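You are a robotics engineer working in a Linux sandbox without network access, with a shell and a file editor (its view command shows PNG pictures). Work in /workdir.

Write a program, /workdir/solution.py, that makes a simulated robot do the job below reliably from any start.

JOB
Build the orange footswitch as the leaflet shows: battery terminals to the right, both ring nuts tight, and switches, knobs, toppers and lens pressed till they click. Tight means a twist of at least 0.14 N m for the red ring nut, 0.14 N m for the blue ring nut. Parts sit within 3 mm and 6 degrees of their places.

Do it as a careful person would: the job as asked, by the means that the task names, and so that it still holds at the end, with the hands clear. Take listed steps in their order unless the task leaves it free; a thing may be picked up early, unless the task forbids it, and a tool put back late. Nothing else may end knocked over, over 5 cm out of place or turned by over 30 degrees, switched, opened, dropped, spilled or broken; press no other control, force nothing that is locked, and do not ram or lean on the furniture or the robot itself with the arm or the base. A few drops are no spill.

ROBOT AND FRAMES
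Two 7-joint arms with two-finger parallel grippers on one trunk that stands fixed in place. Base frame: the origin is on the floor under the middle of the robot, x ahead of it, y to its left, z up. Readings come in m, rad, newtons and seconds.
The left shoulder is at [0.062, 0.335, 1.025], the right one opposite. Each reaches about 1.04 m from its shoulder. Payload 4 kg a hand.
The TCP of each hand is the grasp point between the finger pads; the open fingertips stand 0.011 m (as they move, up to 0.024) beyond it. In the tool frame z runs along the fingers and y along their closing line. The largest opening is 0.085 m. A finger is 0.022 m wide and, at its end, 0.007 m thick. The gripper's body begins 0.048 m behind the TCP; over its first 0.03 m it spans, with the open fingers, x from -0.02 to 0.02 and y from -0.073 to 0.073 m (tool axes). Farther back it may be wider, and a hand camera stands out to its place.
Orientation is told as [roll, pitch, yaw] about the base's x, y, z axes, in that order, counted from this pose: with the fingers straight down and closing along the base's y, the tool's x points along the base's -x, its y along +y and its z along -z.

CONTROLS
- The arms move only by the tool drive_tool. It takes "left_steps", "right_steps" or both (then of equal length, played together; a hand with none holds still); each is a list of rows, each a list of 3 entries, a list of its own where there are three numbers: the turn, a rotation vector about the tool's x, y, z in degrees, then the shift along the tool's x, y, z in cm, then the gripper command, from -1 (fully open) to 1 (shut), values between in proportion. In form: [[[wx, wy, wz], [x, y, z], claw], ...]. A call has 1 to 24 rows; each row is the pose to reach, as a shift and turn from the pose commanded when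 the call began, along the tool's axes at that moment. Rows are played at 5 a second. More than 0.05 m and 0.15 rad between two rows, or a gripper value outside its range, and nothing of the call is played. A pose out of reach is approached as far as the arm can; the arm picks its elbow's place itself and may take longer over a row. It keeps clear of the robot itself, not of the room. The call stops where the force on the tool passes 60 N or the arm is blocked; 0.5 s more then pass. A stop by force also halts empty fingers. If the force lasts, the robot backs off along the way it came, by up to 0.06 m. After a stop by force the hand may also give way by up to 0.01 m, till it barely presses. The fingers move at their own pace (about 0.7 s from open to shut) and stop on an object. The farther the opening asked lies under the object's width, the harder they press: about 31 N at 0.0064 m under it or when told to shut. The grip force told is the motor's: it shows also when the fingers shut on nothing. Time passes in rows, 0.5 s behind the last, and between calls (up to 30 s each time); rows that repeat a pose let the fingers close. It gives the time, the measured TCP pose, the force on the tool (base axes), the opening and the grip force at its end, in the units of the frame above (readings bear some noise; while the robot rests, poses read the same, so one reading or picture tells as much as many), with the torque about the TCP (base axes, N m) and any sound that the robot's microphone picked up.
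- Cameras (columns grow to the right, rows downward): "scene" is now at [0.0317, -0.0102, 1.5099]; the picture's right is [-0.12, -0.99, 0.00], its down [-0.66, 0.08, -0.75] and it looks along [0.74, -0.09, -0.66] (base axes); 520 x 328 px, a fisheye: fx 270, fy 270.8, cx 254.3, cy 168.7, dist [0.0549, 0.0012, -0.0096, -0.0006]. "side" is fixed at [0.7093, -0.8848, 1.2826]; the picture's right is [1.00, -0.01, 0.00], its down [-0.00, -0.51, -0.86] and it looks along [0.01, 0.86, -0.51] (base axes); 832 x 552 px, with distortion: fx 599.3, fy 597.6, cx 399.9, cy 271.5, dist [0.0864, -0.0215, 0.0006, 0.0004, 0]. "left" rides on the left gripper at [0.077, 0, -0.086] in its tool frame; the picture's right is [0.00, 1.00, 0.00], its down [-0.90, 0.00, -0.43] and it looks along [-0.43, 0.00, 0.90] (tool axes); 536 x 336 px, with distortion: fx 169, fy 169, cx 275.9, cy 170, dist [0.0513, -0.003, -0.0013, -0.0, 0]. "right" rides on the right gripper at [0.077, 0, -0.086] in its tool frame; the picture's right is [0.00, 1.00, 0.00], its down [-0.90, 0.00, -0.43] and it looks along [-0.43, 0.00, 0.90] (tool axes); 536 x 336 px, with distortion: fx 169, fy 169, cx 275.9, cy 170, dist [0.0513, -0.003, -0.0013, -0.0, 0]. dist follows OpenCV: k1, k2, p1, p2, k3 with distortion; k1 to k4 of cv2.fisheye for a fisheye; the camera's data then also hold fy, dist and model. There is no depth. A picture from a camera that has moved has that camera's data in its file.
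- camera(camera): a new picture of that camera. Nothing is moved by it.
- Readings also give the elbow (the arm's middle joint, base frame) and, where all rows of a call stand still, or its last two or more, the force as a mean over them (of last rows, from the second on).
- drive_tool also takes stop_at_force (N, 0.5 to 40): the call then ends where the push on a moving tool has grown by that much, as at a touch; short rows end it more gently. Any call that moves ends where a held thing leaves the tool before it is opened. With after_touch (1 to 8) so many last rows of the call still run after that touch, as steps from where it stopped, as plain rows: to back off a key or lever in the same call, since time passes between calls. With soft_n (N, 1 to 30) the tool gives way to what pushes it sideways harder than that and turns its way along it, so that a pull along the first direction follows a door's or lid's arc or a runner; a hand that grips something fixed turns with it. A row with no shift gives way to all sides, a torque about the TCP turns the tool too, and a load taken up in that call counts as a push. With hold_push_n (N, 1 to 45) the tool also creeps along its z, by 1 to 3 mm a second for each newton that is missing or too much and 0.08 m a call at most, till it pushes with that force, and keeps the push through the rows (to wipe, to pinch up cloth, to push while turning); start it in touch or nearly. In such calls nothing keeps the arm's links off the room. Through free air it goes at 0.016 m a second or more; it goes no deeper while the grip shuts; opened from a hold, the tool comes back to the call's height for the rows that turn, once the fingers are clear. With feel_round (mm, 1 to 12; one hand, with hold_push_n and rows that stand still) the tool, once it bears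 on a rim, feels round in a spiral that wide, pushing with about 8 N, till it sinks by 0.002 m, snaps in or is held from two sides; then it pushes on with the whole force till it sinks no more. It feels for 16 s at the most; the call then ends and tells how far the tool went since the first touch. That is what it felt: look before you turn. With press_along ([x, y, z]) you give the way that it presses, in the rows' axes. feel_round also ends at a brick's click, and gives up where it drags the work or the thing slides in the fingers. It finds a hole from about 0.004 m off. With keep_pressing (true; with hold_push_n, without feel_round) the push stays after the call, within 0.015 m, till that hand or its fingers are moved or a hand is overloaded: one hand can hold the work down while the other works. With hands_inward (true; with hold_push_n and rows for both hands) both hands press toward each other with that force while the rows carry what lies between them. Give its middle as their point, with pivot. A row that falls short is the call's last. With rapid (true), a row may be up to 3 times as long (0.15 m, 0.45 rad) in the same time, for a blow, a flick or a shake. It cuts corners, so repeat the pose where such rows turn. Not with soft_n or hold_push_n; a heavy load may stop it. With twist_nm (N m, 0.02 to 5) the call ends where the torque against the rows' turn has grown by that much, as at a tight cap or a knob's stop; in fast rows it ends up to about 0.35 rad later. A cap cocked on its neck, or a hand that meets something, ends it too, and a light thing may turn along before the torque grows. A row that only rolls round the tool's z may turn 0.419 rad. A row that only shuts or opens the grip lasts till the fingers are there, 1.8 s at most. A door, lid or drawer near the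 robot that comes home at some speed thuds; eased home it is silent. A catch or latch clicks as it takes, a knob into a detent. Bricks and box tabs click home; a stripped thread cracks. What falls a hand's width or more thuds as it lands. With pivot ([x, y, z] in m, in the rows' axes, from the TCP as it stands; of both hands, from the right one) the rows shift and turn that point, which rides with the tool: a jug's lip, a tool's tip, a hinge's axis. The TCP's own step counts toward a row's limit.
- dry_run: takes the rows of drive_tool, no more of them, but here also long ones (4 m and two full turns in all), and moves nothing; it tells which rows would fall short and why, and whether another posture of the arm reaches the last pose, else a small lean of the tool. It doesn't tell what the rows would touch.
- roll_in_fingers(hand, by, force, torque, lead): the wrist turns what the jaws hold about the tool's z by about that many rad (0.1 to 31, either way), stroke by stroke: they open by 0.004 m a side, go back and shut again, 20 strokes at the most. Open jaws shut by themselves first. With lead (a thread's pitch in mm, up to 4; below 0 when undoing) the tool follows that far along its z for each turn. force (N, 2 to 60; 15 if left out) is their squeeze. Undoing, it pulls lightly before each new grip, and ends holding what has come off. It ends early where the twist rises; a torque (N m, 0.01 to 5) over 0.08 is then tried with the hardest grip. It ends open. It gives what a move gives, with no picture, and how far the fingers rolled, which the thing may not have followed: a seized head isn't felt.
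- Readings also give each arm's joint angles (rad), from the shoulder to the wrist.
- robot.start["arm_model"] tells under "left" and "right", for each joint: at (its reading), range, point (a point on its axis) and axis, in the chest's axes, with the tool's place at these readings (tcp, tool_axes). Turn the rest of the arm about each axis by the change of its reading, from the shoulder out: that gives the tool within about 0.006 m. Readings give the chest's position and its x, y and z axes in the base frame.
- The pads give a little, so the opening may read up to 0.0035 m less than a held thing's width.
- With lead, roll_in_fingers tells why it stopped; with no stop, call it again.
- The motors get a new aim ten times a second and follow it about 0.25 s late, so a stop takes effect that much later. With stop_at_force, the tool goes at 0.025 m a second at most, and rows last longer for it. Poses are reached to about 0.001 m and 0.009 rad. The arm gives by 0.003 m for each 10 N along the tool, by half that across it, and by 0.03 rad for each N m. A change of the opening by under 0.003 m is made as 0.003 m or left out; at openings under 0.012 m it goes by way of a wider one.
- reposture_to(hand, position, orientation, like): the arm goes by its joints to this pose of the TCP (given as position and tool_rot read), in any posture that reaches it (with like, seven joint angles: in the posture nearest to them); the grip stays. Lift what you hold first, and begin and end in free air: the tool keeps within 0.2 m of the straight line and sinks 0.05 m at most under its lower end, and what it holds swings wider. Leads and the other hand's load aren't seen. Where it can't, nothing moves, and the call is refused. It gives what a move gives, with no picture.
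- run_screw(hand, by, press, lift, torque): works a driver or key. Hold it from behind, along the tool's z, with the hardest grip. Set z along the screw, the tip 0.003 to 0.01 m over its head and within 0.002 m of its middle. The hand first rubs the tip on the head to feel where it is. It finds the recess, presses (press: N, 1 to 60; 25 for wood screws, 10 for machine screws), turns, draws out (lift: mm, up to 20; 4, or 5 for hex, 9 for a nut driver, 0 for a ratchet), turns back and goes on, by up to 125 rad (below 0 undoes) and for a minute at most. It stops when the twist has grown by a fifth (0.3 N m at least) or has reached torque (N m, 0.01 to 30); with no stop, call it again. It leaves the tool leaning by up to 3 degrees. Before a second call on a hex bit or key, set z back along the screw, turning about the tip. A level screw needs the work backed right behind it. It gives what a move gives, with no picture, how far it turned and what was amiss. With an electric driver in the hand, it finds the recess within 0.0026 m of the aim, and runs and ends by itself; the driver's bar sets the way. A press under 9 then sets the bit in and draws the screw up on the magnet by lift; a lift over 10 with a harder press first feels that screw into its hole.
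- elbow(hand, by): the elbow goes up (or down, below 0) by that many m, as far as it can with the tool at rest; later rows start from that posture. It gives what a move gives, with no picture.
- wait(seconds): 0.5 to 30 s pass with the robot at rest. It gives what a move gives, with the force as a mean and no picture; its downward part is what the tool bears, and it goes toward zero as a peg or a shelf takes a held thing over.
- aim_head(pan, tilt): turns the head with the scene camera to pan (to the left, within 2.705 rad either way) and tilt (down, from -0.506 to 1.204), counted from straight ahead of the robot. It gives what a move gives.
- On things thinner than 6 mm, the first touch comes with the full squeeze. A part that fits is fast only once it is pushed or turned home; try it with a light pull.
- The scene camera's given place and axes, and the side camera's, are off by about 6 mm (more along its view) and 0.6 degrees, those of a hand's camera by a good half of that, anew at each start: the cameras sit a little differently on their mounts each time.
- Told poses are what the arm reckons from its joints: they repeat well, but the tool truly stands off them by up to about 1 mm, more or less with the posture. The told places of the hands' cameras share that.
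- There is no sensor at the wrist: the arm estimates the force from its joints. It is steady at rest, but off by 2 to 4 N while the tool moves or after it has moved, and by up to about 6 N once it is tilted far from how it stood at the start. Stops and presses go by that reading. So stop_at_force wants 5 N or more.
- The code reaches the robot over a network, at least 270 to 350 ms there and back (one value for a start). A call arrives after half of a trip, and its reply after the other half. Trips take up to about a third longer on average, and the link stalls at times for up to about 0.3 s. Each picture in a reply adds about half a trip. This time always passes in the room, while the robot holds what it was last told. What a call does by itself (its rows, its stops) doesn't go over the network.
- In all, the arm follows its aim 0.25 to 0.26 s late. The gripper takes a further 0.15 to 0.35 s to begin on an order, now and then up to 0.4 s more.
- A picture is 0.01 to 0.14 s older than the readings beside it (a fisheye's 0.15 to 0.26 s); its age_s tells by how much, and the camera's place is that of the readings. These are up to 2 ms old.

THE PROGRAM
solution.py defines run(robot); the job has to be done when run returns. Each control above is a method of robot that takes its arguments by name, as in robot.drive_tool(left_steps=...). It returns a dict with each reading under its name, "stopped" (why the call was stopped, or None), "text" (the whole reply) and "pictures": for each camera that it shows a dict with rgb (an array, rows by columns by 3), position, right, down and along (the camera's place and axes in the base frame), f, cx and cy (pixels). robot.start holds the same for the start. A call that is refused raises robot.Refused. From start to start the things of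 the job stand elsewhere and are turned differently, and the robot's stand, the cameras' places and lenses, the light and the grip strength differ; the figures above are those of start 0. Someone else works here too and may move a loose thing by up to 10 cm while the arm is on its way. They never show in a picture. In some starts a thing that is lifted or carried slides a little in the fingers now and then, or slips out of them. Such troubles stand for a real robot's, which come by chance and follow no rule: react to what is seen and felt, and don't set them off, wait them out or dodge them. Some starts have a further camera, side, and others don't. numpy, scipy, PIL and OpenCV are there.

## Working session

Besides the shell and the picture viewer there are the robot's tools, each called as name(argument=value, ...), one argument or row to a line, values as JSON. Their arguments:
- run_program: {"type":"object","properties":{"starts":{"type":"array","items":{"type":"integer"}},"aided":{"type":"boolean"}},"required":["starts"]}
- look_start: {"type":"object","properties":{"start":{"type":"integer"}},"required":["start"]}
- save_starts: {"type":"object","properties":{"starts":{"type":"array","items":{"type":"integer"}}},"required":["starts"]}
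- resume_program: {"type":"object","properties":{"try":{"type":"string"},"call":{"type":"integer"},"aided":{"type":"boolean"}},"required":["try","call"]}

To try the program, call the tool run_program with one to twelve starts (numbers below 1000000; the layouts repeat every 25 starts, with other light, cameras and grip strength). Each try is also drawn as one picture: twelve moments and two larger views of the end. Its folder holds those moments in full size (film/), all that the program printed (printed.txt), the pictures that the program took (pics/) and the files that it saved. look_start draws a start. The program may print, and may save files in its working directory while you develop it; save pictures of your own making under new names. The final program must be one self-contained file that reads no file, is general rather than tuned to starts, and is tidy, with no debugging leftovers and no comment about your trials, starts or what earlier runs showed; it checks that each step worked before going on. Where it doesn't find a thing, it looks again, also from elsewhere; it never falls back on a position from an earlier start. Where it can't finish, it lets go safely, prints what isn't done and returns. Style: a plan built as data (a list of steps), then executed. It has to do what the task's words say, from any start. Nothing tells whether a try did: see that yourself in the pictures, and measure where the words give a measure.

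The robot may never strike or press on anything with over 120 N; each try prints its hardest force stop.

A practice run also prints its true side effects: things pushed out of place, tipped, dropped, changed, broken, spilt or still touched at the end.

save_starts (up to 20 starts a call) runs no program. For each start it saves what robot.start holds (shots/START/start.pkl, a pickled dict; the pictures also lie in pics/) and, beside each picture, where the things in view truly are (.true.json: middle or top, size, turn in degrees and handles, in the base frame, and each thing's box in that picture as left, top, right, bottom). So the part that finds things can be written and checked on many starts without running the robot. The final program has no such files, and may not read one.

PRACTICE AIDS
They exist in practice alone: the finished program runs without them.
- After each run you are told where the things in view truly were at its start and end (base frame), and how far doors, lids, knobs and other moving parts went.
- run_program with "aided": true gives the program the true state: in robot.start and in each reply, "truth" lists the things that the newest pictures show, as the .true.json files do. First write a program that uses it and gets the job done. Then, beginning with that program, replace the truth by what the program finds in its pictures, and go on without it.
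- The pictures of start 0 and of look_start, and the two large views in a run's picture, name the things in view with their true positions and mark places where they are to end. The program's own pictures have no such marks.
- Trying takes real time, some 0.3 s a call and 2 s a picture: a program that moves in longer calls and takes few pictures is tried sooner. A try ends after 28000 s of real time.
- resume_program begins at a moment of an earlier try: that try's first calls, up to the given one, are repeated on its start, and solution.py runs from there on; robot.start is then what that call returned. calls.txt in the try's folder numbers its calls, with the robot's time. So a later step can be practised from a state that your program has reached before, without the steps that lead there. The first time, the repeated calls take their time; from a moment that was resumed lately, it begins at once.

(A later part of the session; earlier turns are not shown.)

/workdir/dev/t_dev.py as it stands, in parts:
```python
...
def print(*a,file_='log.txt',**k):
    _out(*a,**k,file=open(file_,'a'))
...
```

```bash
cd /workdir/runs; for s in 197 97 47 172; do echo == $s; n=$(grep -n "camera" 030_start$s/replies.txt | head -0); sed -n 52,60p 030_start$s/replies.txt | cut -c1-260; done; cat ../dev/t_dev.py | head -80
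```

```text
== 197
52  right_steps=11 |t 134.6 [0.5189, -0.3712, 0.8031] [-0.002, -0.346, -2.058] [0.2, 0.3, -1.0] [-0.16, -0.03, -0.03] 0.0448 0.0 [0.3531, -0.283, 1.323] [0.176, 0.78, 0.127, 1.611, 0.244, 0.958, 0.846]
  view 18 right (0.519,-0.372,0.804) 242/-20/0
54  right_steps=3 |t 136.6 [0.519, -0.371, 0.7942] [-0.004, -0.347, -2.094] [0.1, -0.5, -0.9] [0.0, -0.12, 0.08] 0.0248 0.1 [0.3603, -0.282, 1.3161] [0.175, 0.803, 0.133, 1.6, 0.23, 0.956, 0.82]
55  right_steps=4 stop_at_force=10 |t 138.2 [0.5196, -0.3711, 0.7774] [-0.004, -0.347, -2.094] [0.6, 0.1, 0.2] [0.17, -0.03, 0.07] 0.0248 0.0 [0.368, -0.2809, 1.3068] [0.175, 0.834, 0.133, 1.604, 0.232, 0.923, 0.81]
56  right_steps=1 |t 139.8 [0.5203, -0.3704, 0.7796] [-0.002, -0.346, -2.094] [0.3, 1.4, 2.2] [0.01, -0.2, -0.08] 0.0 28.3 [0.3669, -0.2808, 1.3079] [0.176, 0.829, 0.133, 1.604, 0.232, 0.925, 0.81]
57  right_steps=1 |t 141.3 [0.5196, -0.371, 0.7781] [-0.002, -0.346, -2.094] [-0.3, 0.5, 0.5] [0.12, -0.21, -0.1] 0.0248 0.1 [0.3679, -0.2811, 1.3079] [0.175, 0.831, 0.133, 1.607, 0.234, 0.92, 0.81]
58  right_steps=4 stop_at_force=20 |t 142.9 [0.5193, -0.3714, 0.7943] [-0.002, -0.346, -2.094] [0.1, 1.7, -0.4] [-0.31, -0.12, -0.08] 0.0248 0.1 [0.359, -0.2829, 1.317] [0.173, 0.801, 0.131, 1.602, 0.234, 0.953, 0.819]
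59  right_steps=13 |t 147.4 [0.511, -0.3782, 0.7795] [0.0, -0.005, -2.881] [0.4, 1.7, -0.7] [-0.24, -0.08, 0.06] 0.0853 0.2 [0.3341, -0.339, 1.344] [-0.01, 0.705, 0.145, 1.822, -0.155, 0.63, 0.508]
  view 19 right (0.512,-0.379,0.780) 195/0/0
== 97
52  right_steps=1 |t 133.2 [0.5153, -0.3737, 0.7924] [-0.004, 0.002, -1.571] [1.0, -0.5, -2.5] [0.19, 0.2, -0.14] 0.0853 0.1 [0.322, -0.391, 1.3481] [-0.209, 0.696, -0.166, 1.792, 0.171, 0.67, 1.518]
  view 17 right (0.515,-0.374,0.793) 270/0/0
54  right_steps=11 |t 140.9 [0.5196, -0.3709, 0.8009] [-0.002, -0.347, -2.096] [3.1, 0.1, -2.4] [-0.22, 0.49, -0.21] 0.0451 0.1 [0.3561, -0.273, 1.3189] [0.208, 0.794, 0.187, 1.597, 0.187, 0.965, 0.859]
  view 18 right (0.520,-0.371,0.801) 240/-20/0
56  right_steps=3 |t 143.1 [0.5193, -0.3708, 0.7936] [-0.004, -0.349, -2.11] [3.1, 1.0, -1.0] [-0.23, 0.41, -0.17] 0.0252 0.0 [0.36, -0.2729, 1.314] [0.208, 0.81, 0.188, 1.595, 0.182, 0.958, 0.848]
57  right_steps=4 stop_at_force=10 |t 144.8 [0.5193, -0.3707, 0.7752] [-0.004, -0.349, -2.11] [2.4, -0.9, 0.4] [0.12, 0.35, -0.12] 0.0252 0.1 [0.3688, -0.271, 1.304] [0.206, 0.843, 0.185, 1.6, 0.182, 0.92, 0.838]
58  right_steps=1 |t 147.2 [0.5199, -0.3698, 0.7778] [-0.004, -0.349, -2.11] [1.3, -0.4, -0.3] [0.03, 0.33, -0.14] 0.0 28.1 [0.368, -0.271, 1.305] [0.208, 0.84, 0.185, 1.599, 0.182, 0.927, 0.838] stopped in row 1 (right hand): the held thing left the tool; the
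59  right_steps=1 |t 148.6 [0.5202, -0.3697, 0.7784] [-0.002, -0.349, -2.112] [1.3, -0.4, 0.0] [0.1, 0.21, -0.14] 0.0248 0.3 [0.368, -0.271, 1.305] [0.208, 0.838, 0.185, 1.599, 0.182, 0.927, 0.836]
60  right_steps=4 stop_at_force=20 |t 150.3 [0.5203, -0.3703, 0.7965] [-0.004, -0.347, -2.112] [2.6, 0.6, -3.7] [-0.17, 0.51, -0.25] 0.0248 0.0 [0.3591, -0.273, 1.316] [0.206, 0.805, 0.183, 1.592, 0.183, 0.965, 0.846]
== 47
52  right_steps=8 |t 132.7 [0.5185, -0.3708, 0.7985] [-0.004, 0.347, 1.093] [-0.9, -0.8, 1.3] [0.43, -0.28, 0.07] 0.0448 0.1 [0.348, -0.2021, 1.303] [0.436, 0.84, 0.555, 1.634, -0.12, 0.923, -1.977]
53 elbow hand=right by=0.2 |t 134.5 [0.5185, -0.3711, 0.7984] [-0.002, 0.347, 1.093] [-0.1, 0.7, 0.9] [0.2, -0.12, 0.11] 0.0448 0.0 [0.353, -0.2619, 1.319] [0.246, 0.792, 0.234, 1.625, 0.164, 0.927, -2.224] right hand out of reach, approached as far as the arm
54  right_steps=1 |t 135.5 [0.5184, -0.3711, 0.7983] [-0.002, 0.347, 1.093] [-0.2, 0.3, 1.0] [0.24, -0.13, 0.11] 0.0448 0.2 [0.353, -0.2619, 1.319] [0.246, 0.792, 0.236, 1.625, 0.164, 0.927, -2.224]
  view 18 right (0.519,-0.371,0.799) 63/20/0
56  right_steps=3 |t 137.5 [0.5182, -0.3707, 0.7945] [-0.002, 0.347, 1.084] [-0.1, 0.5, 1.0] [0.12, -0.17, 0.21] 0.0176 0.1 [0.355, -0.2619, 1.317] [0.246, 0.799, 0.237, 1.623, 0.159, 0.923, -2.229]
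57  right_steps=5 stop_at_force=10 |t 139.4 [0.5191, -0.3719, 0.7724] [-0.002, 0.349, 1.084] [-0.5, 0.5, 0.5] [0.02, -0.17, 0.22] 0.0176 0.0 [0.3668, -0.2589, 1.304] [0.244, 0.841, 0.239, 1.628, 0.154, 0.876, -2.236]
58  right_steps=1 |t 140.8 [0.5191, -0.3718, 0.7726] [-0.002, 0.347, 1.084] [-0.8, 0.7, 0.6] [0.01, -0.2, 0.23] 0.0128 22.6 [0.3668, -0.2589, 1.304] [0.244, 0.841, 0.239, 1.63, 0.154, 0.876, -2.236]
59  right_steps=3 stop_at_force=20 |t 142.2 [0.5191, -0.3718, 0.7876] [-0.002, 0.347, 1.084] [-1.2, 0.6, 0.1] [-0.01, -0.15, -0.1] 0.0128 23.2 [0.3589, -0.26, 1.3131] [0.246, 0.813, 0.243, 1.623, 0.154, 0.908, -2.225]
60  right_steps=13 |t 145.8 [0.5973, -0.2139, 0.8089] [0.0, -0.122, 1.571] [-0.4, 1.0, 0.8] [0.08, 0.0, 0.06] 0.0128 22.6 [0.363, -0.3121, 1.316] [0.077, 0.806, -0.113, 1.463, -0.051, 0.857, -1.693]
== 172
52 elbow hand=right by=0.2 |t 136.0 [0.5151, -0.3748, 0.7921] [-0.002, 0.0, -1.569] [0.4, -0.1, 1.2] [-0.02, -0.11, -0.05] 0.0851 0.1 [0.3209, -0.4061, 1.346] [-0.262, 0.705, -0.243, 1.794, 0.253, 0.675, 1.449] right hand out of reach, approached as far as the
53  right_steps=1 |t 137.1 [0.5151, -0.3748, 0.7921] [-0.002, 0.0, -1.569] [0.4, -0.1, 1.2] [-0.02, -0.12, -0.06] 0.0851 0.0 [0.3209, -0.4061, 1.346] [-0.262, 0.705, -0.243, 1.794, 0.253, 0.675, 1.449]
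54  right_steps=11 |t 140.7 [0.5186, -0.3714, 0.7976] [0.005, -0.351, -2.032] [0.8, -0.8, 0.6] [-0.03, -0.03, -0.1] 0.0451 0.1 [0.3547, -0.29, 1.3219] [0.155, 0.785, 0.08, 1.627, 0.304, 0.939, 0.813]
  view 18 right (0.518,-0.372,0.798) 244/-20/0
56  right_steps=3 |t 142.8 [0.5187, -0.3712, 0.794] [-0.004, -0.354, -2.021] [-0.4, 0.5, 0.1] [-0.07, -0.16, 0.0] 0.0213 0.0 [0.358, -0.29, 1.3191] [0.152, 0.794, 0.077, 1.621, 0.305, 0.941, 0.82]
57  right_steps=5 stop_at_force=10 |t 144.6 [0.5188, -0.3712, 0.7716] [-0.004, -0.354, -2.021] [0.5, -0.4, 1.2] [0.07, -0.1, 0.05] 0.0213 0.1 [0.37, -0.2872, 1.3071] [0.155, 0.836, 0.08, 1.628, 0.311, 0.894, 0.805]
58  right_steps=1 |t 146.1 [0.5188, -0.3711, 0.7719] [-0.004, -0.354, -2.021] [0.4, -0.3, 1.5] [0.07, -0.09, 0.04] 0.0129 22.0 [0.369, -0.2869, 1.3068] [0.155, 0.834, 0.08, 1.63, 0.311, 0.894, 0.805]
59  right_steps=3 stop_at_force=20 |t 147.5 [0.5189, -0.3713, 0.7872] [-0.004, -0.354, -2.021] [1.7, -0.1, 0.4] [0.01, 0.07, -0.2] 0.0129 21.6 [0.3612, -0.2889, 1.3161] [0.152, 0.806, 0.075, 1.625, 0.307, 0.925, 0.813]
60  right_steps=13 |t 151.1 [0.5991, -0.2133, 0.8092] [-0.007, 0.117, -1.578] [-0.2, -1.3, 1.4] [0.36, -0.18, -0.03] 0.0129 21.6 [0.3692, -0.3358, 1.3099] [0.0, 0.829, -0.257, 1.442, 0.094, 0.876, 1.33]


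import pickle,time,traceback,os,zlib
DEBUG=True
np.set_printoptions(suppress=True,linewidth=200,precision=4)
_out=print
def print(*a,file_='log.txt',**k):
    _out(*a,**k,file=open(file_,'a'))
def brief(P,tool=False):
    if tool:
        e=Rotation.from_matrix(P[:3,:3]@FINGERS_DOWN).as_euler('ZYX',degrees=True).round().astype(int)
        return f'({P[0,3]:.3f},{P[1,3]:.3f},{P[2,3]:.3f}) {e[0]%360}/{e[1]}/{e[2]}'
    return f'({P[0,3]:.4f},{P[1,3]:.4f},{P[2,3]:.4f}) up {P[2,:3].round(2)} yaw {np.degrees(heading(P[:3,0])):.0f}'
PICS=[]
TRUTH=[None]
def NOTE(tag,view,thing,P,free):
    if TRUTH[0] and tag=='held':
        W=view.tool@P;k=thing.kind;c=apply(W,np.array([k.corners.min(0),k.corners.max(0)]).mean(0))
        t=min(TRUTH[0],key=lambda t:np.linalg.norm(t['centre']-c))
        print('   truth',t['name'],((c-t['centre'])/MM).round(1),'tilt',t['tilt'],round(np.degrees(angle(W[:3,2],EZ)),1),'yaw',t['yaw'],round(np.degrees(heading(W[:3,0])),1))
    pickle.dump((tag,view.n,getattr(thing,'name',None) or ('lid' if thing is LID else 'plate'),P,np.packbits(free)),open('notes.pkl','ab'))
def TRUE(thing,P):
    if TRUTH[0] and P is not None:
        k=thing.kind;c=apply(P,np.array([k.corners.min(0),k.corners.max(0)]).mean(0))
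        t=min([t for t in TRUTH[0] if t['name'].split()[-1]==thing.name.split()[-1]] or TRUTH[0],key=lambda t:np.linalg.norm(t['centre']-c))
        print('   TRUE',t['name'],((c-t['centre'])/MM).round(1),'tilt',t['tilt'],round(np.degrees(angle(P[:3,2],EZ)),1),'yaw',t['yaw'],round(np.degrees(heading(P[:3,0])),1),t.get('foot_top_z'))
_look=Arm.look
def look(self):
    v=_look(self);v.n=len(PICS)
    PICS.append(1);pickle.dump((self.link.robot.last,self.hand,v.width,self.camera.mount,self.camera.board),open('views.pkl','ab'))
    print('  view',v.n,self.hand,brief(v.tool,True),file_='replies.txt');return v
Arm.look=look
def stream(p):
    f=open(p,'rb');o=[]
    while True:
        try:o.append(pickle.load(f))
        except EOFError:return o
class Proxy:
    def __init__(s,r,n=0): s.r,s.n,s.start,s.Refused=r,n,r.start,r.Refused
    def __getattr__(s,name):
        def f(**k):
            rep=getattr(s.r,name)(**k);s.n+=1
            if name=='camera': s.last=rep['pictures'][k['camera']];TRUTH[0]=rep.get('truth')
            o={a:(len(b) if 'steps' in a else np.round(b,3).tolist() if not isinstance(b,str) else b) for a,b in k.items()}
            h='left' if 'left_steps' in k or k.get('hand')=='left' else 'right'
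            if name!='camera':
                ex=[l for l in rep['text'].split('\n') if not l.startswith(('clock','left_','right_','chest','head pan','left joints','right joints'))]
                _out(s.n,name.replace('drive_tool',''),*[f'{a}={b}' for a,b in o.items()],'|t',rep.get('clock'),*[(np.round(rep[h+'_'+q],4).tolist()) for q in('position','tool_rot','contact_force','wrist_torque','width','gripper_force','elbow','joint angles')],*ex,file=open('replies.txt','a'))
            if rep.get('stopped') and ('as much as was asked' not in rep['stopped'] or '(hand on' in rep['stopped']) or 'heard' in rep['text'] or name=='drive_tool' and 'out of reach' in rep['text']: print('  call',s.n,(rep['stopped'] or ''.join(re.findall('out of reach.*',rep['text']))[45:]).replace('the force on the tool changed by as much as was asked','TOUCH')[:110],re.findall('heard:.*',rep['text']))
            if 'leant' in rep['text']: print('Setback LEANT',s.n,re.findall('.*leant.*',rep['text']))
            if 0: print('  call',s.n,rep['stopped'][:150].replace('the force on the tool changed by as much as was asked; the commanded pose now lies on the row\'s line, as far along as the tool got','TOUCH').replace('the force on the tool changed by as much as was asked','TOUCH')[:90])
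            return rep
        return f
def save(b,i,n):
    sc=b.scene
    if sc is None: return
    pickle.dump(dict(n=n,rd={k:v for k,v in b.link.readings.items() if k not in('pictures','truth')},arms=[dict(bias=a.bias,aim=a.aim,opening=a.opening,plate=a.plate,parked=a.parked,mount=a.camera.mount,board=a.camera.board) for a in b.arms],
        plate=sc.plate,ground=zlib.compress(pickle.dumps(sc.ground.cells),1),cloth=zlib.compress(pickle.dumps(sc.cloth.cells),1),
        things=[(t.pose,t.mounted,[v.n for v in t.views]) for t in b.things]),open(f'state{i}.pkl','wb'))
def restore(b,folder,i,copy=True):
    d=pickle.load(open(f'{folder}/state{i}.pkl','rb'));pics=stream(f'{folder}/views.pkl')
    for a,s in zip(b.arms,d['arms']):
        a.bias,a.aim,a.opening,a.plate,a.parked,a.camera.mount,a.camera.board=[s[k] for k in('bias','aim','opening','plate','parked','mount','board')]
    b.scene=Scene(d['plate'],b.things);b.scene.ground=Relief(pickle.loads(zlib.decompress(d['ground'])));b.scene.cloth=Relief(pickle.loads(zlib.decompress(d['cloth'])))
    V={}
    for t,(P,m,vs) in zip(b.things,d['things']):
        for n in vs:
            if n not in V:
                p=pics[n];V[n]=View(p[0],b.arms[HANDS.index(p[1])].camera,p[2]);V[n].n=len(PICS);PICS.append(1)
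                if copy: pickle.dump(p,open('views.pkl','ab'))
        t.pose,t.mounted,t.views=P,m,[V[n] for n in vs]
    return d
def extra(b,plan): pass
START=int(re.findall(r'start(\d+)',os.getcwd())[-1]) if 'start' in os.getcwd() else -1
def hook(b,plan,i): pass
DROPS={305:{0:.3,3:.25,5:.3,6:.5,14:.3},330:{1:.3,4:.1,7:.4,9:.4,12:.5}}.get(START,{})
STEP=[0]
_insert=Builder.insert
def insert(self,step,move):
    if STEP[0] in DROPS:
```

View /workdir/dev/a.png

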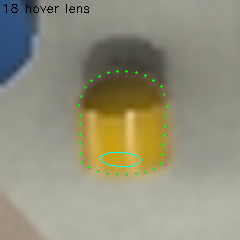

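```bash
cd /workdir/runs; grep -n "^14[4-9] \|^15[0-6] " 030_start47/replies.txt | cut -c1-330; echo; grep -n "^18[2-9] \|^19[0-1] " 030_start97/replies.txt | cut -c1-330; cat ../dev/kin.py | head -60
```

```text
144:144  right_steps=1 |t 302.1 [0.591, -0.2525, 0.8246] [-0.251, -0.353, 0.637] [-1.1, -1.2, 0.5] [0.28, -0.14, 0.06] 0.0844 0.0 [0.284, -0.2191, 1.3631] [0.483, 0.63, 0.419, 1.976, 2.304, -0.218, 1.192]
145:145  right_steps=15 |t 305.9 [0.5952, -0.2539, 0.8129] [0.121, -0.038, -1.293] [-0.4, 1.2, 1.0] [-0.24, -0.07, 0.11] 0.0844 0.1 [0.321, -0.106, 1.2681] [0.735, 0.942, 1.038, 1.649, 2.164, -0.991, -0.681]
146:146 elbow hand=right by=0.2 |t 308.4 [0.5951, -0.2534, 0.8126] [0.121, -0.038, -1.29] [-0.6, -0.1, 1.8] [-0.04, -0.16, -0.03] 0.0844 0.0 [0.327, -0.2308, 1.3341] [0.375, 0.738, 0.356, 1.637, 2.8, -0.698, -1.157] right hand out of reach, approached as far as the arm can: row 1
147:147  right_steps=1 |t 309.5 [0.5951, -0.2538, 0.8124] [0.124, -0.032, -1.29] [0.6, 0.8, 1.0] [0.01, 0.06, -0.07] 0.0844 0.1 [0.327, -0.2321, 1.3341] [0.374, 0.738, 0.361, 1.639, 2.78, -0.698, -1.138]
148:148  right_steps=11 |t 312.6 [0.5966, -0.2544, 0.7845] [-0.002, 0.004, -2.095] [-0.3, -0.6, 0.4] [0.12, -0.11, 0.04] 0.0844 0.0 [0.357, -0.1799, 1.283] [0.489, 0.902, 0.628, 1.503, 2.527, -0.939, -1.766]
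149:149 elbow hand=right by=0.2 |t 314.8 [0.597, -0.2541, 0.7849] [0.0, 0.004, -2.095] [-0.2, 0.0, 0.6] [0.08, -0.04, 0.05] 0.0844 0.1 [0.3662, -0.2749, 1.308] [0.195, 0.831, 0.099, 1.489, 3.035, -0.826, -2.15] right hand out of reach, approached as far as the arm can: row 1
150:150  right_steps=1 |t 315.8 [0.5967, -0.2544, 0.7835] [-0.002, 0.004, -2.095] [-0.2, -0.2, 0.6] [0.04, -0.08, 0.06] 0.0844 0.0 [0.3669, -0.2699, 1.307] [0.211, 0.834, 0.129, 1.491, 3.007, -0.826, -2.126]
152:152  right_steps=22 |t 321.1 [0.6083, -0.2506, 0.8034] [-0.002, 0.0, 2.517] [-1.3, 0.2, 0.1] [-0.04, -0.3, -0.05] 0.0844 0.0 [0.3731, -0.05, 1.055] [0.759, 1.484, 1.768, 1.452, 1.635, -1.777, -3.06] right hand out of reach, approached as far as the arm can: row 15 (row 15: joint 7 at its end (1 is at the shoulder); short by 
153:153 elbow hand=right by=0.2 |t 322.4 [0.6081, -0.2508, 0.8038] [-0.002, -0.002, 2.517] [-1.6, 0.3, 0.0] [-0.06, -0.35, -0.04] 0.0844 0.1 [0.372, -0.0499, 1.061] [0.761, 1.47, 1.749, 1.452, 1.649, -1.759, -3.058] right hand out of reach, approached as far as the arm can: row 1
154:154  right_steps=1 |t 323.4 [0.6081, -0.2506, 0.8037] [-0.002, 0.0, 2.517] [-1.4, 0.2, 0.0] [0.0, -0.29, -0.05] 0.0844 0.0 [0.3729, -0.05, 1.0561] [0.761, 1.482, 1.766, 1.454, 1.637, -1.775, -3.058]
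155:155  right_steps=17 |t 324.9 [0.6075, -0.2502, 0.831] [-0.002, -0.002, 2.517] [-1.3, 0.6, 0.4] [0.08, -0.28, -0.1] 0.0844 0.1 [0.3749, -0.054, 1.0641] [0.752, 1.463, 1.826, 1.431, 1.644, -1.84, -3.063] right hand out of reach, approached as far as the arm can: row 3 (row 3: joint 7 at its end (1 is at the shoulder); short by

182:182 elbow hand=right by=0.2 |t 419.3 [0.5918, -0.2497, 0.8234] [-0.177, -0.374, 0.456] [1.5, 1.8, -1.6] [-0.23, 0.14, -0.15] 0.0848 0.1 [0.285, -0.212, 1.3599] [0.506, 0.642, 0.452, 1.955, 2.323, -0.258, 0.991] right hand out of reach, approached as far as the arm can: row 1
183:183  right_steps=1 |t 420.4 [0.5917, -0.2499, 0.8231] [-0.177, -0.374, 0.456] [1.6, 2.0, -1.6] [-0.26, 0.16, -0.16] 0.0848 0.1 [0.285, -0.212, 1.3599] [0.506, 0.642, 0.452, 1.955, 2.323, -0.258, 0.993]
184:184  right_steps=22 |t 425.7 [0.5979, -0.2534, 0.7846] [-0.002, 0.0, -1.833] [0.3, 0.3, -1.5] [-0.01, 0.07, -0.11] 0.0848 0.2 [0.354, -0.1011, 1.2198] [0.684, 1.075, 1.073, 1.501, 2.149, -1.178, -1.264]
185:185 elbow hand=right by=0.2 |t 428.6 [0.5983, -0.2536, 0.7845] [0.0, 0.0, -1.833] [1.3, 0.3, -2.4] [-0.03, 0.27, -0.14] 0.0848 0.1 [0.3652, -0.2532, 1.3039] [0.264, 0.841, 0.216, 1.482, 2.925, -0.843, -1.806] right hand out of reach, approached as far as the arm can: row 1
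186:186  right_steps=1 |t 429.8 [0.598, -0.2536, 0.7842] [-0.002, 0.0, -1.833] [1.2, 0.6, -2.1] [-0.08, 0.26, -0.18] 0.0848 0.0 [0.3651, -0.2498, 1.304] [0.276, 0.843, 0.236, 1.482, 2.906, -0.846, -1.791]
188:188  right_steps=22 |t 435.4 [0.6059, -0.2472, 0.8042] [0.002, 0.004, 2.524] [2.3, -0.6, -1.6] [0.07, 0.35, -0.14] 0.0848 0.0 [0.3669, -0.0462, 1.072] [0.777, 1.443, 1.712, 1.459, 1.684, -1.721, -3.06] right hand out of reach, approached as far as the arm can: row 17 (row 17: joint 7 at its end (1 is at the shoulder); short 
189:189 elbow hand=right by=0.2 |t 436.6 [0.6059, -0.2473, 0.8042] [0.0, 0.002, 2.524] [2.2, -0.7, -1.6] [0.07, 0.32, -0.13] 0.0848 0.1 [0.3669, -0.0462, 1.072] [0.777, 1.443, 1.71, 1.461, 1.684, -1.721, -3.058] right hand out of reach, approached as far as the arm can: row 1
190:190  right_steps=1 |t 437.8 [0.606, -0.2471, 0.8045] [0.0, 0.002, 2.524] [1.5, -1.0, -2.1] [0.15, 0.26, -0.19] 0.0848 0.0 [0.368, -0.0461, 1.0668] [0.775, 1.454, 1.73, 1.459, 1.67, -1.738, -3.056]
191:191  right_steps=17 |t 439.4 [0.6059, -0.2471, 0.8306] [0.0, 0.002, 2.525] [1.5, 0.8, -2.4] [-0.05, 0.2, -0.08] 0.0848 0.1 [0.3742, -0.0511, 1.0569] [0.759, 1.48, 1.852, 1.44, 1.627, -1.859, -3.058] right hand out of reach, approached as far as the arm can: row 3 (row 3: joint 7 at its end (1 is at the shoulder); short by 0.
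import numpy as np
from scipy.spatial.transform import Rotation as Rot
R0=np.diag([-1.,1.,-1.])
class Kin:
    def __init__(s,m,chest):
        s.at=np.array(m['at']);s.pt=np.array(m['point'])+chest;s.ax=np.array(m['axis']);s.ax/=np.linalg.norm(s.ax,axis=1,keepdims=True)
        s.tcp=np.array(m['tcp'])+chest;s.R=np.array(m['tool_axes']).T;s.rng=np.array(m['range'])
    def fk(s,q):
        R=np.eye(3);t=np.zeros(3);P=[];A=[]
        for i in range(7):
            p=R@s.pt[i]+t;a=R@s.ax[i];P.append(p);A.append(a)
            Q=Rot.from_rotvec(a*(q[i]-s.at[i])).as_matrix();R=Q@R;t=Q@(t-p)+p
        return R@s.tcp+t,R@s.R,np.array(P),np.array(A)
    def track(s,q,p,R,n=30):
        q=np.array(q,float);p0,Rr,_,_=s.fk(q);w=Rot.from_matrix(R@Rr.T).as_rotvec()
        for k in range(n+3):
            f=min(1,(k+1)/n);pt=p0+(p-p0)*f;Rt=Rot.from_rotvec(w*f).as_matrix()@Rr
            c,Rc,P,A=s.fk(q);J=np.r_[np.cross(A,c-P).T,A.T]
            e=np.r_[pt-c,Rot.from_matrix(Rt@Rc.T).as_rotvec()]
            q=q+J.T@np.linalg.solve(J@J.T+1e-4*np.eye(6),e)
        return q
```

```bash
cd /workdir/runs; cat > ../dev/j6.py <<'E'
import re,glob,numpy as np,sys
for f in sorted(glob.glob(sys.argv[1]+'*/replies.txt')):
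    Q=[]
    for l in open(f):
        m=re.findall(r'\[((?:-?[\d.]+, ){6}-?[\d.]+)\]',l)
        if m: Q.append([float(x) for x in m[-1].split(',')])
    if not Q: continue
    Q=np.array(Q)
    if Q[:,5].min()<0.35 or abs(Q[:,6]).max()>2.95 or abs(Q[:,4]).max()>2: print(f.split('/')[0],len(Q),'j6 min',Q[:,5].min(),'j5',abs(Q[:,4]).max(),'j7',abs(Q[:,6]).max())
E
python3 ../dev/j6.py 02; python3 ../dev/j6.py 03;  python3 ../dev/j6.py 01 | tail -20; ls -d 02*/replies.txt 01*/replies.txt | wc -l; grep -n "reposture" -r ../dev/*.py ../dev/src ../dev/old 2>/dev/null | cut -c1-200 | head
```

```text
028_start22 157 j6 min 0.96 j5 0.511 j7 3.011
028_start8016 464 j6 min 0.286 j5 1.728 j7 2.819
028_start8020 591 j6 min 0.243 j5 1.026 j7 3.019
028_start8021 547 j6 min 0.642 j5 1.609 j7 3.061
030_start172 209 j6 min -1.871 j5 2.901 j7 3.065
030_start47 121 j6 min -1.84 j5 3.035 j7 3.063
030_start70 39 j6 min 0.833 j5 0.77 j7 3.012
030_start72 176 j6 min -0.201 j5 1.04 j7 2.592
030_start9022 235 j6 min -0.19 j5 1.449 j7 2.695
030_start97 146 j6 min -1.859 j5 2.925 j7 3.06
63
```

```bash
cd /workdir/runs; for r in 028_start8021 028_start8020 028_start22 030_start70; do echo == $r; grep -n -B2 -A1 -E "[ -](3\.0[0-9]*|2\.9[6-9][0-9]*)\]( |$)" $r/replies.txt | grep -v view | cut -c1-300 | sed -E 's/\[[^]]*\] \[[^]]*\] (0\.[0-9]+) [0-9.]+ \[/ \1 [/' | head -12; done; ls -d 0*/ | sed 's/_.*//' | uniq -c | tr '\n' ' '
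```

```text
== 028_start8021
1-1  left_steps=6 |t 1.9 [0.6404, 0.1417, 0.9497] [-0.002, 0.003, 0.0]  0.0853 [0.373, 0.3009, 1.304] [0.112, 0.852, -0.499, 0.944, 0.368, 1.422, 2.628]
2-2  right_steps=5 |t 3.8 [0.64, -0.2963, 0.95] [0.002, 0.005, 0.0]  0.0853 [0.382, -0.474, 1.2551] [-0.393, 1.005, -1.22, 1.08, 0.911, 1.571, 2.559]
3:3  left_steps=22 |t 9.0 [0.6585, 0.2648, 0.9114] [0.003, -0.002, 3.011]  0.0853 [0.359, 0.2769, 1.316] [0.192, 0.805, 0.188, 1.082, -0.147, 1.269, 0.115]
4-4  left_steps=1 |t 10.0 [0.6602, 0.2703, 0.9095] [0.004, 0.0, 3.14]  0.0853 [0.3601, 0.2759, 1.314] [0.195, 0.808, 0.218, 1.084, -0.168, 1.265, 0.009]
5:5  right_steps=22 |t 15.2 [0.6593, -0.2714, 0.9123] [-0.002, -0.004, -3.007]  0.0853 [0.3771, -0.3871, 1.295] [-0.159, 0.881, -0.595, 1.056, 0.459, 1.328, -0.234]
6-6  right_steps=1 |t 16.3 [0.6605, -0.2699, 0.9104] [-0.003, -0.003, 3.136]  0.0853 [0.3771, -0.382, 1.2959] [-0.143, 0.878, -0.56, 1.052, 0.433, 1.319, -0.358]
--
170-170  left_steps=17 |t 369.2 [0.5837, 0.3202, 0.8189] [-0.07, -0.49, -2.951]  0.0447 [0.4389, 0.3559, 1.2059] [-0.054, 1.129, -0.169, 0.829, 0.106, 1.686, -0.244]
171:171  left_steps=6 |t 371.2 [0.5833, 0.3201, 0.8164] [-0.002, -0.522, -3.095]  0.0447 [0.4441, 0.359, 1.1929] [-0.059, 1.161, -0.194, 0.78, 0.124, 1.733, -0.124]
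--
177-177  left_steps=18 |t 383.5 [0.5714, 0.3153, 0.796] [0.002, -0.002, -1.574]  0.0847 [0.3499, 0.276, 1.3249] [0.202, 0.771, 0.29, 1.609, -0.284, 0.801, -1.36]
179:179  left_steps=17 |t 389.6 [0.5718, 0.3199, 0.8133] [0.002, -0.002, -3.075]  0.0447 [0.3428, 0.3471, 1.3359] [-0.042, 0.74, -0.096, 1.583, 0.086, 0.826, -0.154]
== 028_start8020
1-1  left_steps=6 |t 1.9 [0.6397, 0.1357, 0.9502] [0.0, 0.002, -0.003]  0.0853 [0.3669, 0.282, 1.3091] [0.173, 0.836, -0.368, 0.939, 0.274, 1.41, 2.674]
2:2  right_steps=10 |t 5.5 [0.6399, -0.3509, 0.9502] [0.0, 0.002, 0.0]  0.0853 [0.338, -0.321, 1.341] [0.054, 0.719, 0.19, 1.121, -0.129, 1.314, -3.019]
3:3  left_steps=22 |t 10.7 [0.659, 0.2645, 0.911] [0.0, -0.002, 3.006]  0.0853 [0.3591, 0.2622, 1.313] [0.243, 0.812, 0.298, 1.082, -0.225, 1.278, 0.168]
4-4  left_steps=1 |t 11.7 [0.6601, 0.2699, 0.9094] [0.0, 0.0, -3.14]  0.0853 [0.36, 0.2601, 1.3108] [0.248, 0.817, 0.328, 1.084, -0.248, 1.278, 0.052]
5:5  right_steps=22 |t 17.6 [0.6589, -0.2733, 0.9115] [0.003, 0.0, 3.004]  0.0853 [0.373, -0.3728, 1.3028] [-0.119, 0.855, -0.483, 1.066, 0.375, 1.3, -0.457]
6-6  right_steps=1 |t 18.6 [0.6602, -0.2702, 0.9089] [0.004, 0.0, -3.136]  0.0853 [0.3749, -0.3751, 1.3] [-0.122, 0.866, -0.51, 1.065, 0.4, 1.302, -0.333]
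--
158-158 elbow hand=left by=0.2 |t 340.6 [0.6108, 0.1106, 0.8242] [-0.798, 0.311, 2.756]  0.0213 [0.2778, 0.051, 1.252] [0.923, 0.997, 0.274, 1.393, 0.745, 1.004, -0.997] left hand out of reach, approached as far as the arm can: row 1
159-159  left_steps=1 |t 341.6 [0.6107, 0.1107, 0.8241] [-0.798, 0.311, 2.756]  0.0213 [0.2778, 0.051, 1.252] [0.923, 0.998, 0.276, 1.393, 0.745, 1.004, -0.997]
160:160  left_steps=6 |t 344.4 [0.609, 0.1019, 0.8238] [-0.537, 0.85, -2.991]  0.0213 [0.2301, -0.0001, 1.222] [1.112, 1.075, 0.508, 1.442, 0.686, 0.908, -1.721]
161:161 elbow hand=left by=0.2 |t 346.0 [0.6087, 0.1025, 0.823] [-0.537, 0.85, -2.991]  0.0213 [0.272, 0.0359, 1.2391] [0.962, 1.033, 0.232, 1.436, 0.934, 1.037, -1.876] left hand out of reach, approached as far as the arm can: row 1
162:162  left_steps=1 |t 347.0 [0.6085, 0.1015, 0.8242] [-0.537, 0.85, -2.991]  0.0213 [0.2711, 0.036, 1.239] [0.963, 1.033, 0.232, 1.435, 0.932, 1.04, -1.873]
== 028_start22
1-1  left_steps=6 |t 1.9 [0.6394, 0.1494, 0.9497] [0.0, 0.005, -0.002]  0.0852 [0.378, 0.3159, 1.301] [0.065, 0.864, -0.592, 0.955, 0.44, 1.435, 2.601]
2:2  right_steps=11 |t 5.1 [0.6404, -0.3498, 0.9491] [-0.002, 0.002, 0.0]  0.0852 [0.339, -0.317, 1.34] [0.068, 0.723, 0.213, 1.121, -0.143, 1.316, -3.011]
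3:3  left_steps=22 |t 10.3 [0.6592, 0.265, 0.9118] [0.005, 0.0, 3.009]  0.0852 [0.361, 0.294, 1.316] [0.134, 0.805, 0.07, 1.075, -0.058, 1.265, 0.063]
4-4  left_steps=1 |t 11.3 [0.6603, 0.2704, 0.9093] [0.005, 0.0, -3.142]  0.0852 [0.3621, 0.293, 1.3161] [0.14, 0.805, 0.099, 1.08, -0.08, 1.258, -0.047]
5:5  right_steps=22 |t 16.5 [0.6592, -0.274, 0.9121] [0.003, -0.003, 3.007]  0.0852 [0.3732, -0.3709, 1.303] [-0.11, 0.855, -0.466, 1.059, 0.361, 1.306, -0.443]
6-6  right_steps=1 |t 17.5 [0.66, -0.2705, 0.9102] [0.002, 0.0, 3.14]  0.0852 [0.374, -0.3729, 1.301] [-0.117, 0.862, -0.49, 1.061, 0.382, 1.302, -0.328]
--
20-20  right_steps=14 |t 38.5 [0.6933, -0.0284, 0.8465] [-0.01, -0.028, 1.576]  0.0504 [0.3989, -0.148, 1.1959] [0.508, 1.147, 0.305, 0.571, -0.302, 1.428, -1.906]
22:22  right_steps=14 |t 42.6 [0.6498, -0.0512, 0.8464] [0.04, -0.052, 3.056]  0.0252 [0.391, -0.171, 1.23] [0.463, 1.059, 0.058, 0.752, -0.042, 1.396, -0.508]
--
49-49  right_steps=14 |t 83.1 [0.6933, -0.0284, 0.8455] [-0.012, -0.026, 1.581]  0.0496 [0.397, -0.145, 1.1958] [0.517, 1.148, 0.335, 0.574, -0.33, 1.428, -1.892]
51:51  right_steps=14 |t 87.1 [0.649, -0.0507, 0.8455] [0.042, -0.056, 3.056]  0.0248 [0.39, -0.167, 1.2292] [0.473, 1.063, 0.087, 0.747, -0.068, 1.403, -0.497]
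== 030_start70
1-1  left_steps=6 |t 2.0 [0.6406, 0.1495, 0.9501] [0.0, 0.003, -0.002]  0.0851 [0.371, 0.302, 1.307] [0.108, 0.841, -0.469, 0.956, 0.347, 1.414, 2.651]
2:2  right_steps=10 |t 5.6 [0.64, -0.3506, 0.951] [0.0, -0.002, 0.0]  0.0851 [0.3369, -0.3181, 1.3412] [0.063, 0.717, 0.208, 1.122, -0.14, 1.314, -3.012]
3:3  left_steps=22 |t 10.8 [0.6583, 0.2647, 0.9111] [0.005, 0.002, 3.004]  0.0851 [0.3591, 0.275, 1.3159] [0.199, 0.803, 0.208, 1.086, -0.161, 1.265, 0.131]
4-4  left_steps=1 |t 12.1 [0.6596, 0.2705, 0.9101] [-0.002, 0.002, 3.14]  0.0851 [0.3591, 0.2722, 1.3149] [0.209, 0.806, 0.241, 1.089, -0.18, 1.264, 0.016]
5:5  right_steps=22 |t 18.1 [0.659, -0.2729, 0.9126] [0.002, 0.0, 3.003]  0.0851 [0.3721, -0.3709, 1.3042] [-0.112, 0.852, -0.468, 1.065, 0.361, 1.3, -0.449]
6-6  right_steps=1 |t 19.1 [0.6609, -0.2695, 0.9102] [0.002, 0.0, 3.142]  0.0851 [0.3751, -0.3731, 1.301] [-0.115, 0.864, -0.494, 1.058, 0.384, 1.304, -0.328]
      1 003       1 004       1 005       2 006       1 007       8 008       1 010       1 011       1 012       1 013       1 014       1 015       3 016      11 017      12 018       1 022      12 023      12 024       4 025       1 026       1 027      12 028      12 029      12 030 
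```

```bash
cd /workdir/runs; cat > ../dev/j7.py <<'E'
import re,glob,numpy as np,sys
for f in sorted(glob.glob(sys.argv[1]+'*/replies.txt')):
    L=open(f).readlines()
    for i,l in enumerate(L):
        m=re.findall(r'\[((?:-?[\d.]+, ){6}-?[\d.]+)\]',l)
        if m:
            q=[float(x) for x in m[-1].split(',')]
            if i>3 and (abs(q[6])>2.85 or q[5]<0.3):
                b=re.findall(r'\[[^]]*\]',l)
                print(f.split('/')[0],l.split('|')[0][:30],b[0],b[1],b[-1],l.split(']')[-1][:100].strip())
E
python3 ../dev/j7.py 028 | head -30; python3 ../dev/j7.py 01 | head; python3 ../dev/j7.py 025|head; grep -l "Setback" 029*/printed.txt 024*/printed.txt | xargs grep -h "Setback" | cut -c1-160
```

```text
028_start8016 143  right_steps=9  [0.5746, 0.3598, 0.8041] [-0.135, 1.009, -1.946] [0.59, 1.251, -0.389, 1.07, -1.389, 0.286, 1.97] 
028_start8016 148  right_steps=6 stop_at_for [0.573, 0.3618, 0.771] [-0.127, 1.0, -1.967] [0.635, 1.29, -0.318, 1.066, -1.627, 0.298, 2.15] 
028_start8016 149  right_steps=1  [0.5729, 0.362, 0.7716] [-0.126, 1.0, -1.965] [0.635, 1.288, -0.318, 1.066, -1.625, 0.297, 2.149] 
028_start8016 153  right_steps=9  [0.5771, 0.2911, 0.8635] [0.573, 0.604, -1.199] [0.841, 0.951, 0.096, 1.278, -1.173, 0.298, 1.981] 
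028_start8020 61  left_steps=11  [0.7545, 0.2335, 0.8669] [0.553, -0.328, -0.983] [0.52, 0.808, 0.51, 1.553, -0.565, 0.271, -2.014] 
028_start8020 62 elbow hand=left by=0.2  [0.7549, 0.2338, 0.8673] [0.551, -0.33, -0.983] [0.468, 0.792, 0.421, 1.55, -0.347, 0.248, -2.199] left hand out of reach, approached as far as the arm can: row 1
028_start8020 63  left_steps=1  [0.7549, 0.2337, 0.8658] [0.559, -0.323, -0.993] [0.469, 0.794, 0.421, 1.553, -0.344, 0.243, -2.192] 
028_start8020 65 elbow hand=left by=0.2  [0.6868, 0.1711, 0.866] [0.733, 0.346, -1.443] [0.798, 0.819, 0.41, 1.648, 0.953, 0.471, -2.95] left hand out of reach, approached as far as the arm can: row 1
028_start8020 66  left_steps=1  [0.6865, 0.1708, 0.8667] [0.733, 0.346, -1.443] [0.803, 0.819, 0.419, 1.648, 0.941, 0.468, -2.939] 
028_start8021 215  left_steps=22 stop_at_for [0.5974, 0.0331, 0.7866] [-0.004, -0.001, -1.094] [0.044, 1.487, -1.613, 1.129, 1.51, 1.642, 3.058] left hand out of reach, approached as far as the arm can: row 20 (row 20: joint 7 at its end (1 is
028_start8021 216  left_steps=1  [0.5972, 0.0341, 0.7847] [-0.002, -0.004, -1.098] [0.04, 1.489, -1.611, 1.138, 1.511, 1.637, 3.058] 
028_start8021 217  left_steps=6 stop_at_forc [0.597, 0.0342, 0.811] [-0.003, -0.004, -1.098] [0.058, 1.52, -1.768, 1.121, 1.609, 1.766, 3.06] 
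028_start8021 218 elbow hand=left by=0.2  [0.5972, 0.0342, 0.8112] [-0.002, -0.004, -1.098] [0.058, 1.52, -1.768, 1.121, 1.609, 1.766, 3.061] left hand out of reach, approached as far as the arm can: row 1
028_start8021 219  left_steps=1  [0.5974, 0.0328, 0.814] [0.0, 0.005, -1.089] [0.065, 1.499, -1.735, 1.103, 1.58, 1.756, 3.058] 
028_start8021 220  left_steps=21  [0.5973, 0.0331, 0.817] [-0.002, 0.005, -1.089] [0.065, 1.494, -1.737, 1.101, 1.576, 1.758, 3.06] left hand out of reach, approached as far as the arm can: row 1 (row 1: joint 7 at its end (1 is at
028_start8021 221 elbow hand=left by=0.2  [0.5974, 0.0331, 0.8171] [0.0, 0.005, -1.089] [0.065, 1.494, -1.737, 1.101, 1.576, 1.758, 3.06] left hand out of reach, approached as far as the arm can: row 1
028_start8021 222  left_steps=1  [0.5974, 0.0331, 0.8171] [0.0, 0.005, -1.089] [0.065, 1.494, -1.737, 1.101, 1.576, 1.758, 3.06] 
028_start8021 223  left_steps=20  [0.5976, 0.0355, 0.8306] [-0.002, 0.007, -1.08] [0.063, 1.471, -1.738, 1.091, 1.557, 1.772, 3.056] left hand out of reach, approached as far as the arm can: row 1 (row 1: joint 7 at its end (1 is at
028_start8021 224 elbow hand=left by=0.2  [0.5976, 0.0352, 0.8307] [-0.002, 0.005, -1.08] [0.065, 1.471, -1.738, 1.091, 1.557, 1.772, 3.058] left hand out of reach, approached as far as the arm can: row 1
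028_start8021 225  left_steps=1  [0.5974, 0.0351, 0.8304] [-0.002, 0.005, -1.08] [0.066, 1.484, -1.763, 1.093, 1.578, 1.785, 3.056] 
028_start8021 226  left_steps=20  [0.5981, 0.0374, 0.8431] [-0.005, 0.005, -1.072] [0.065, 1.461, -1.766, 1.08, 1.559, 1.798, 3.056] left hand out of reach, approached as far as the arm can: row 1 (row 1: joint 7 at its end (1 is at
028_start8021 227 elbow hand=left by=0.2  [0.5978, 0.0372, 0.8427] [-0.007, 0.005, -1.071] [0.065, 1.463, -1.766, 1.08, 1.559, 1.798, 3.056] left hand out of reach, approached as far as the arm can: row 1
028_start8021 228  left_steps=1  [0.5983, 0.0371, 0.8434] [-0.007, 0.005, -1.071] [0.068, 1.471, -1.787, 1.077, 1.576, 1.812, 3.058] 
Setback with the red ring nut: the red ring nut slipped in the fingers
Setback with the card: the card slipped in the fingers
Setback with the cover: the cover slipped in the fingers
Setback with the lens: the lens hasn't clicked
Setback with the lens: no grip fits the lens where it lies
Setback with the lens: no grip fits the lens where it lies
Setback with the lens: no grip fits the lens where it lies
Setback with the lens: no grip fits the lens where it lies
Setback with the lens: the lens isn't to be found
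Setback with the lens: no grip fits the lens where it lies
Setback with the lens: no grip fits the lens where it lies
Setback with the blue switch: the blue switch slipped in the fingers
Setback with the red topper: the red topper hasn't clicked
Setback with the red switch: the left arm was stopped: stopped in row 15 (left hand): the arm was blocked; the commanded pose is now the measured one
Setback with the red switch: the left arm was stopped: stopped in row 11 (left hand): the arm was blocked; the commanded pose is now the measured one
Setback with the red switch: the red switch slipped in the fingers
Setback with the card: the card slipped in the fingers
```

```bash
cd /workdir/dev; cat bat2.py; cat nv.py; cat rx1.py; for s in 45 70 95 145 170 195; do grep -A12 "^examine" ../runs/030_start$s/log.txt | cut -c1-140 | head -9; done
```

```text
from rx1 import *
data=[x for x in pickle.load(open('alldata.pkl','rb')) if x['name']=='battery']
def term(d,y): return barrel((d,21.4),(d,24.5),at=(y,0),sides=16)[:,[2,0,1]]
FACE=box((21.39,21.4),25,(-7.2,7.2))
def evidence(v,P):
    place=inv(v.eye)@P;e=inv(place)[:3,3]
    if e[0]<.04: return None
    Z=4;uv=v.pixels(apply(place,FACE));lo=uv.min(0).astype(int)-2;hi=uv.max(0).astype(int)+3
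    if (lo<0).any() or (hi>v.size).any(): return None
    def m(*bs):
        im=np.zeros((hi-lo)[::-1]*Z,np.float32)
        for b in bs: fill(im,(v.pixels(apply(place,b))-lo+.5)*Z-.5,1)
        return im
    D=(m(term(8.2,6.35),term(5.7,-6.35))-m(term(5.7,6.35),term(8.2,-6.35)))*m(FACE)
    D=cv2.resize(D,tuple((hi-lo).tolist()),interpolation=cv2.INTER_AREA);w=np.s_[lo[1]:hi[1],lo[0]:hi[0]];D*=v.free[w]
    rgb=v.rgb[w];g=(rgb[...,1]-rgb[...,0])/(rgb.sum(-1)+.1)
    pos,neg=np.maximum(D,0),np.maximum(-D,0)
    f=lambda a:(neg*a).sum()/(neg.sum()+1)-(pos*a).sum()/(pos.sum()+1)
    return f(v.map('green')[w]),f(g)*10,abs(D).sum(),np.degrees(heading(e)),np.degrees(angle(e,EX))
cache={};out=[]
for x in data:
    if x['run'] not in cache: cache={x['run']:stream('/workdir/runs/'+x['run']+'/views.pkl')}
    for n in x['ns']:
        r=evidence(getview(cache[x['run']][n]),x['P'])
        if r: out.append((x['tilt'],*r));x['tilt']>45 and print(x['run'],n,x['tilt'],x['P'][2,:3].round(1),np.round(r,2))
o=np.array([r for r in out if r[0]<45]);print(len(o),(o[:,1]>0).mean(),(o[:,2]>0).mean(),np.percentile(o[:,1],[5,25,50,75]),np.percentile(o[:,2],[5,25,50,75]))
print(o[np.argsort(o[:,5])][::2].round(2))
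from vt import *
from PIL import Image
def stream(p):
    f=open(p,'rb');o=[]
    while True:
        try:o.append(pickle.load(f))
        except EOFError:return o
KINDS={s.thing.name:s.thing.kind for s in make_plan()};KINDS['plate']=PLATE;KINDS['lid']=LID
def getview(p):
    c=Camera();c.mount,c.board=p[3],p[4];return View(p[0],c,p[2])
def run_dir(r): return glob.glob(f'/workdir/runs/{int(r):03d}_*')[0] if r.isdigit() else '/workdir/runs/'+r
if __name__=='__main__':
    d=run_dir(sys.argv[1]);P=stream(d+'/views.pkl')
    if sys.argv[2]=='v':   # raw views
        ims=[cv2.putText(P[int(n)][0]['rgb'].copy(),n,(3,14),0,.5,(255,255,0),1) for n in sys.argv[3:]]
        if len(ims)==1: ims=[cv2.resize(ims[0],None,fx=2,fy=2,interpolation=cv2.INTER_CUBIC)];w=1
        else: w=2
    elif sys.argv[2]=='c':   # crops about the fingers
        ims=[cv2.putText(cv2.resize(P[int(n)][0]['rgb'][120:290,191:361],(400,400),interpolation=cv2.INTER_CUBIC),n,(3,14),0,.5,(255,255,0),1) for n in sys.argv[3:]];w=3
    else:
        ims=[];w=5
        for tag,n,name,T,free in stream(d+'/notes.pkl'):
            if sys.argv[2] not in(tag,'all') or (sys.argv[3:] and not any(a in name or a==str(n) for a in sys.argv[3:])): continue
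            v=getview(P[n]);free=np.unpackbits(free)[:v.free.size].reshape(v.free.shape)>0
            ims.append(tile(Sight(v,KINDS[name],inv(v.camera.mount)@T if tag=='held' else inv(v.eye)@T,free),240,txt=f'{n} {tag} {name}'))
    w=min(w,len(ims));ims+=[ims[0]*0]*(-len(ims)%w)
    Image.fromarray(np.vstack([np.hstack(ims[i:i+w]) for i in range(0,len(ims),w)])).save('/workdir/dev/a.png')
from nv import *
import vt,zlib
def scene(d,i):
    s=pickle.load(open(f'{d}/state{i}.pkl','rb'));plan=make_plan();T=[p.thing for p in plan]
    sc=Scene(s['plate'],T);sc.ground=Relief(pickle.loads(zlib.decompress(s['ground'])));sc.cloth=Relief(pickle.loads(zlib.decompress(s['cloth'])))
    for t,(P,m,vs) in zip(T,s['things']): t.pose,t.mounted=P,m
    return sc,plan,s
def brief(P): return f'({P[0,3]:.4f},{P[1,3]:.4f},{P[2,3]:.4f}) up {P[2,:3].round(2)} yaw {np.degrees(heading(P[:3,0])):.0f}'
if __name__=='__main__':
  for r,i,vs,at in [('018_start110',0,(15,16),(.8166,.2411,.7657)),('018_start110',0,(20,21),(.621,.062,.7657)),('018_start108',4,(56,57),(.9015,.0562,.775)),('018_start108',4,(61,62),(.598,-.009,.776))]:
    d=run_dir(r);P=stream(d+'/views.pkl');sc,plan,s=scene(d,i);t=sc.things[i];t0=time.time()
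    v,Q=sc.best_pose(t,np.array(at),[getview(P[n]) for n in vs],sc.support(t));print(r,round(v,2),brief(Q),round(time.time()-t0,1))
examine battery 2 0.94 (0.8452,0.3031,0.7581) up [ 0. -1.  0.] yaw 89
   TRUE green battery [0.5 0.2 0.1] tilt 90 90.0 yaw 89.0 88.7 [0.745, 0.771]
term [ 0.1105 -0.1469  0.0273]
term [ 0.0682 -0.1169  0.056 ]
term [ 0.1104 -0.1467  0.0271]
===== end call 57 clock 140.1 real 294 cpu 41 MB 359
examine battery 2 0.93 (0.8454,0.3033,0.7587) up [ 0. -1.  0.] yaw 89
   TRUE green battery [0.6 0.3 0.7] tilt 90 90.0 yaw 89.0 89.4 [0.745, 0.771]
term [ 0.107  -0.1441  0.0251]
term [ 0.066  -0.1169  0.051 ]
term [ 0.1075 -0.1445  0.0249]
===== end call 59 clock 146.7 real 298 cpu 40 MB 356
examine battery 2 0.92 (0.8451,0.3030,0.7583) up [ 0. -1.  0.] yaw 89
   TRUE green battery [0.3 0.1 0.3] tilt 90 90.0 yaw 89.0 89.0 [0.745, 0.771]
term [ 0.1085 -0.1469  0.0296]
term [ 0.0658 -0.1189  0.0556]
term [ 0.109  -0.1463  0.0292]
===== end call 55 clock 136.6 real 295 cpu 39 MB 362
examine battery 2 0.9 (0.8446,0.3029,0.7583) up [ 0. -1.  0.] yaw 89
   TRUE green battery [-0.1 -0.1  0.3] tilt 90 90.0 yaw 89.0 88.9 [0.745, 0.771]
term [ 0.1082 -0.1355  0.0274]
term [ 0.0643 -0.1075  0.0539]
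term [ 0.1073 -0.1357  0.0277]
===== end call 57 clock 143.2 real 315 cpu 40 MB 353
examine battery 2 0.9 (0.8459,0.3017,0.7592) up [ 0. -1.  0.] yaw 89
   TRUE green battery [ 1.1 -1.2  1.2] tilt 90 90.0 yaw 89.0 89.3 [0.745, 0.771]
term [ 0.1091 -0.1405  0.033 ]
term [ 0.0648 -0.1122  0.0591]
term [ 0.1096 -0.1404  0.0335]
===== end call 57 clock 142.4 real 311 cpu 40 MB 359
examine battery 2 0.94 (0.8451,0.3035,0.7584) up [ 0. -1.  0.] yaw 89
   TRUE green battery [0.4 0.6 0.4] tilt 90 90.0 yaw 89.0 89.4 [0.745, 0.771]
term [ 0.1096 -0.1421  0.0242]
term [ 0.0695 -0.1136  0.0513]
term [ 0.1098 -0.1422  0.0242]
===== end call 57 clock 145.0 real 296 cpu 39 MB 358
```

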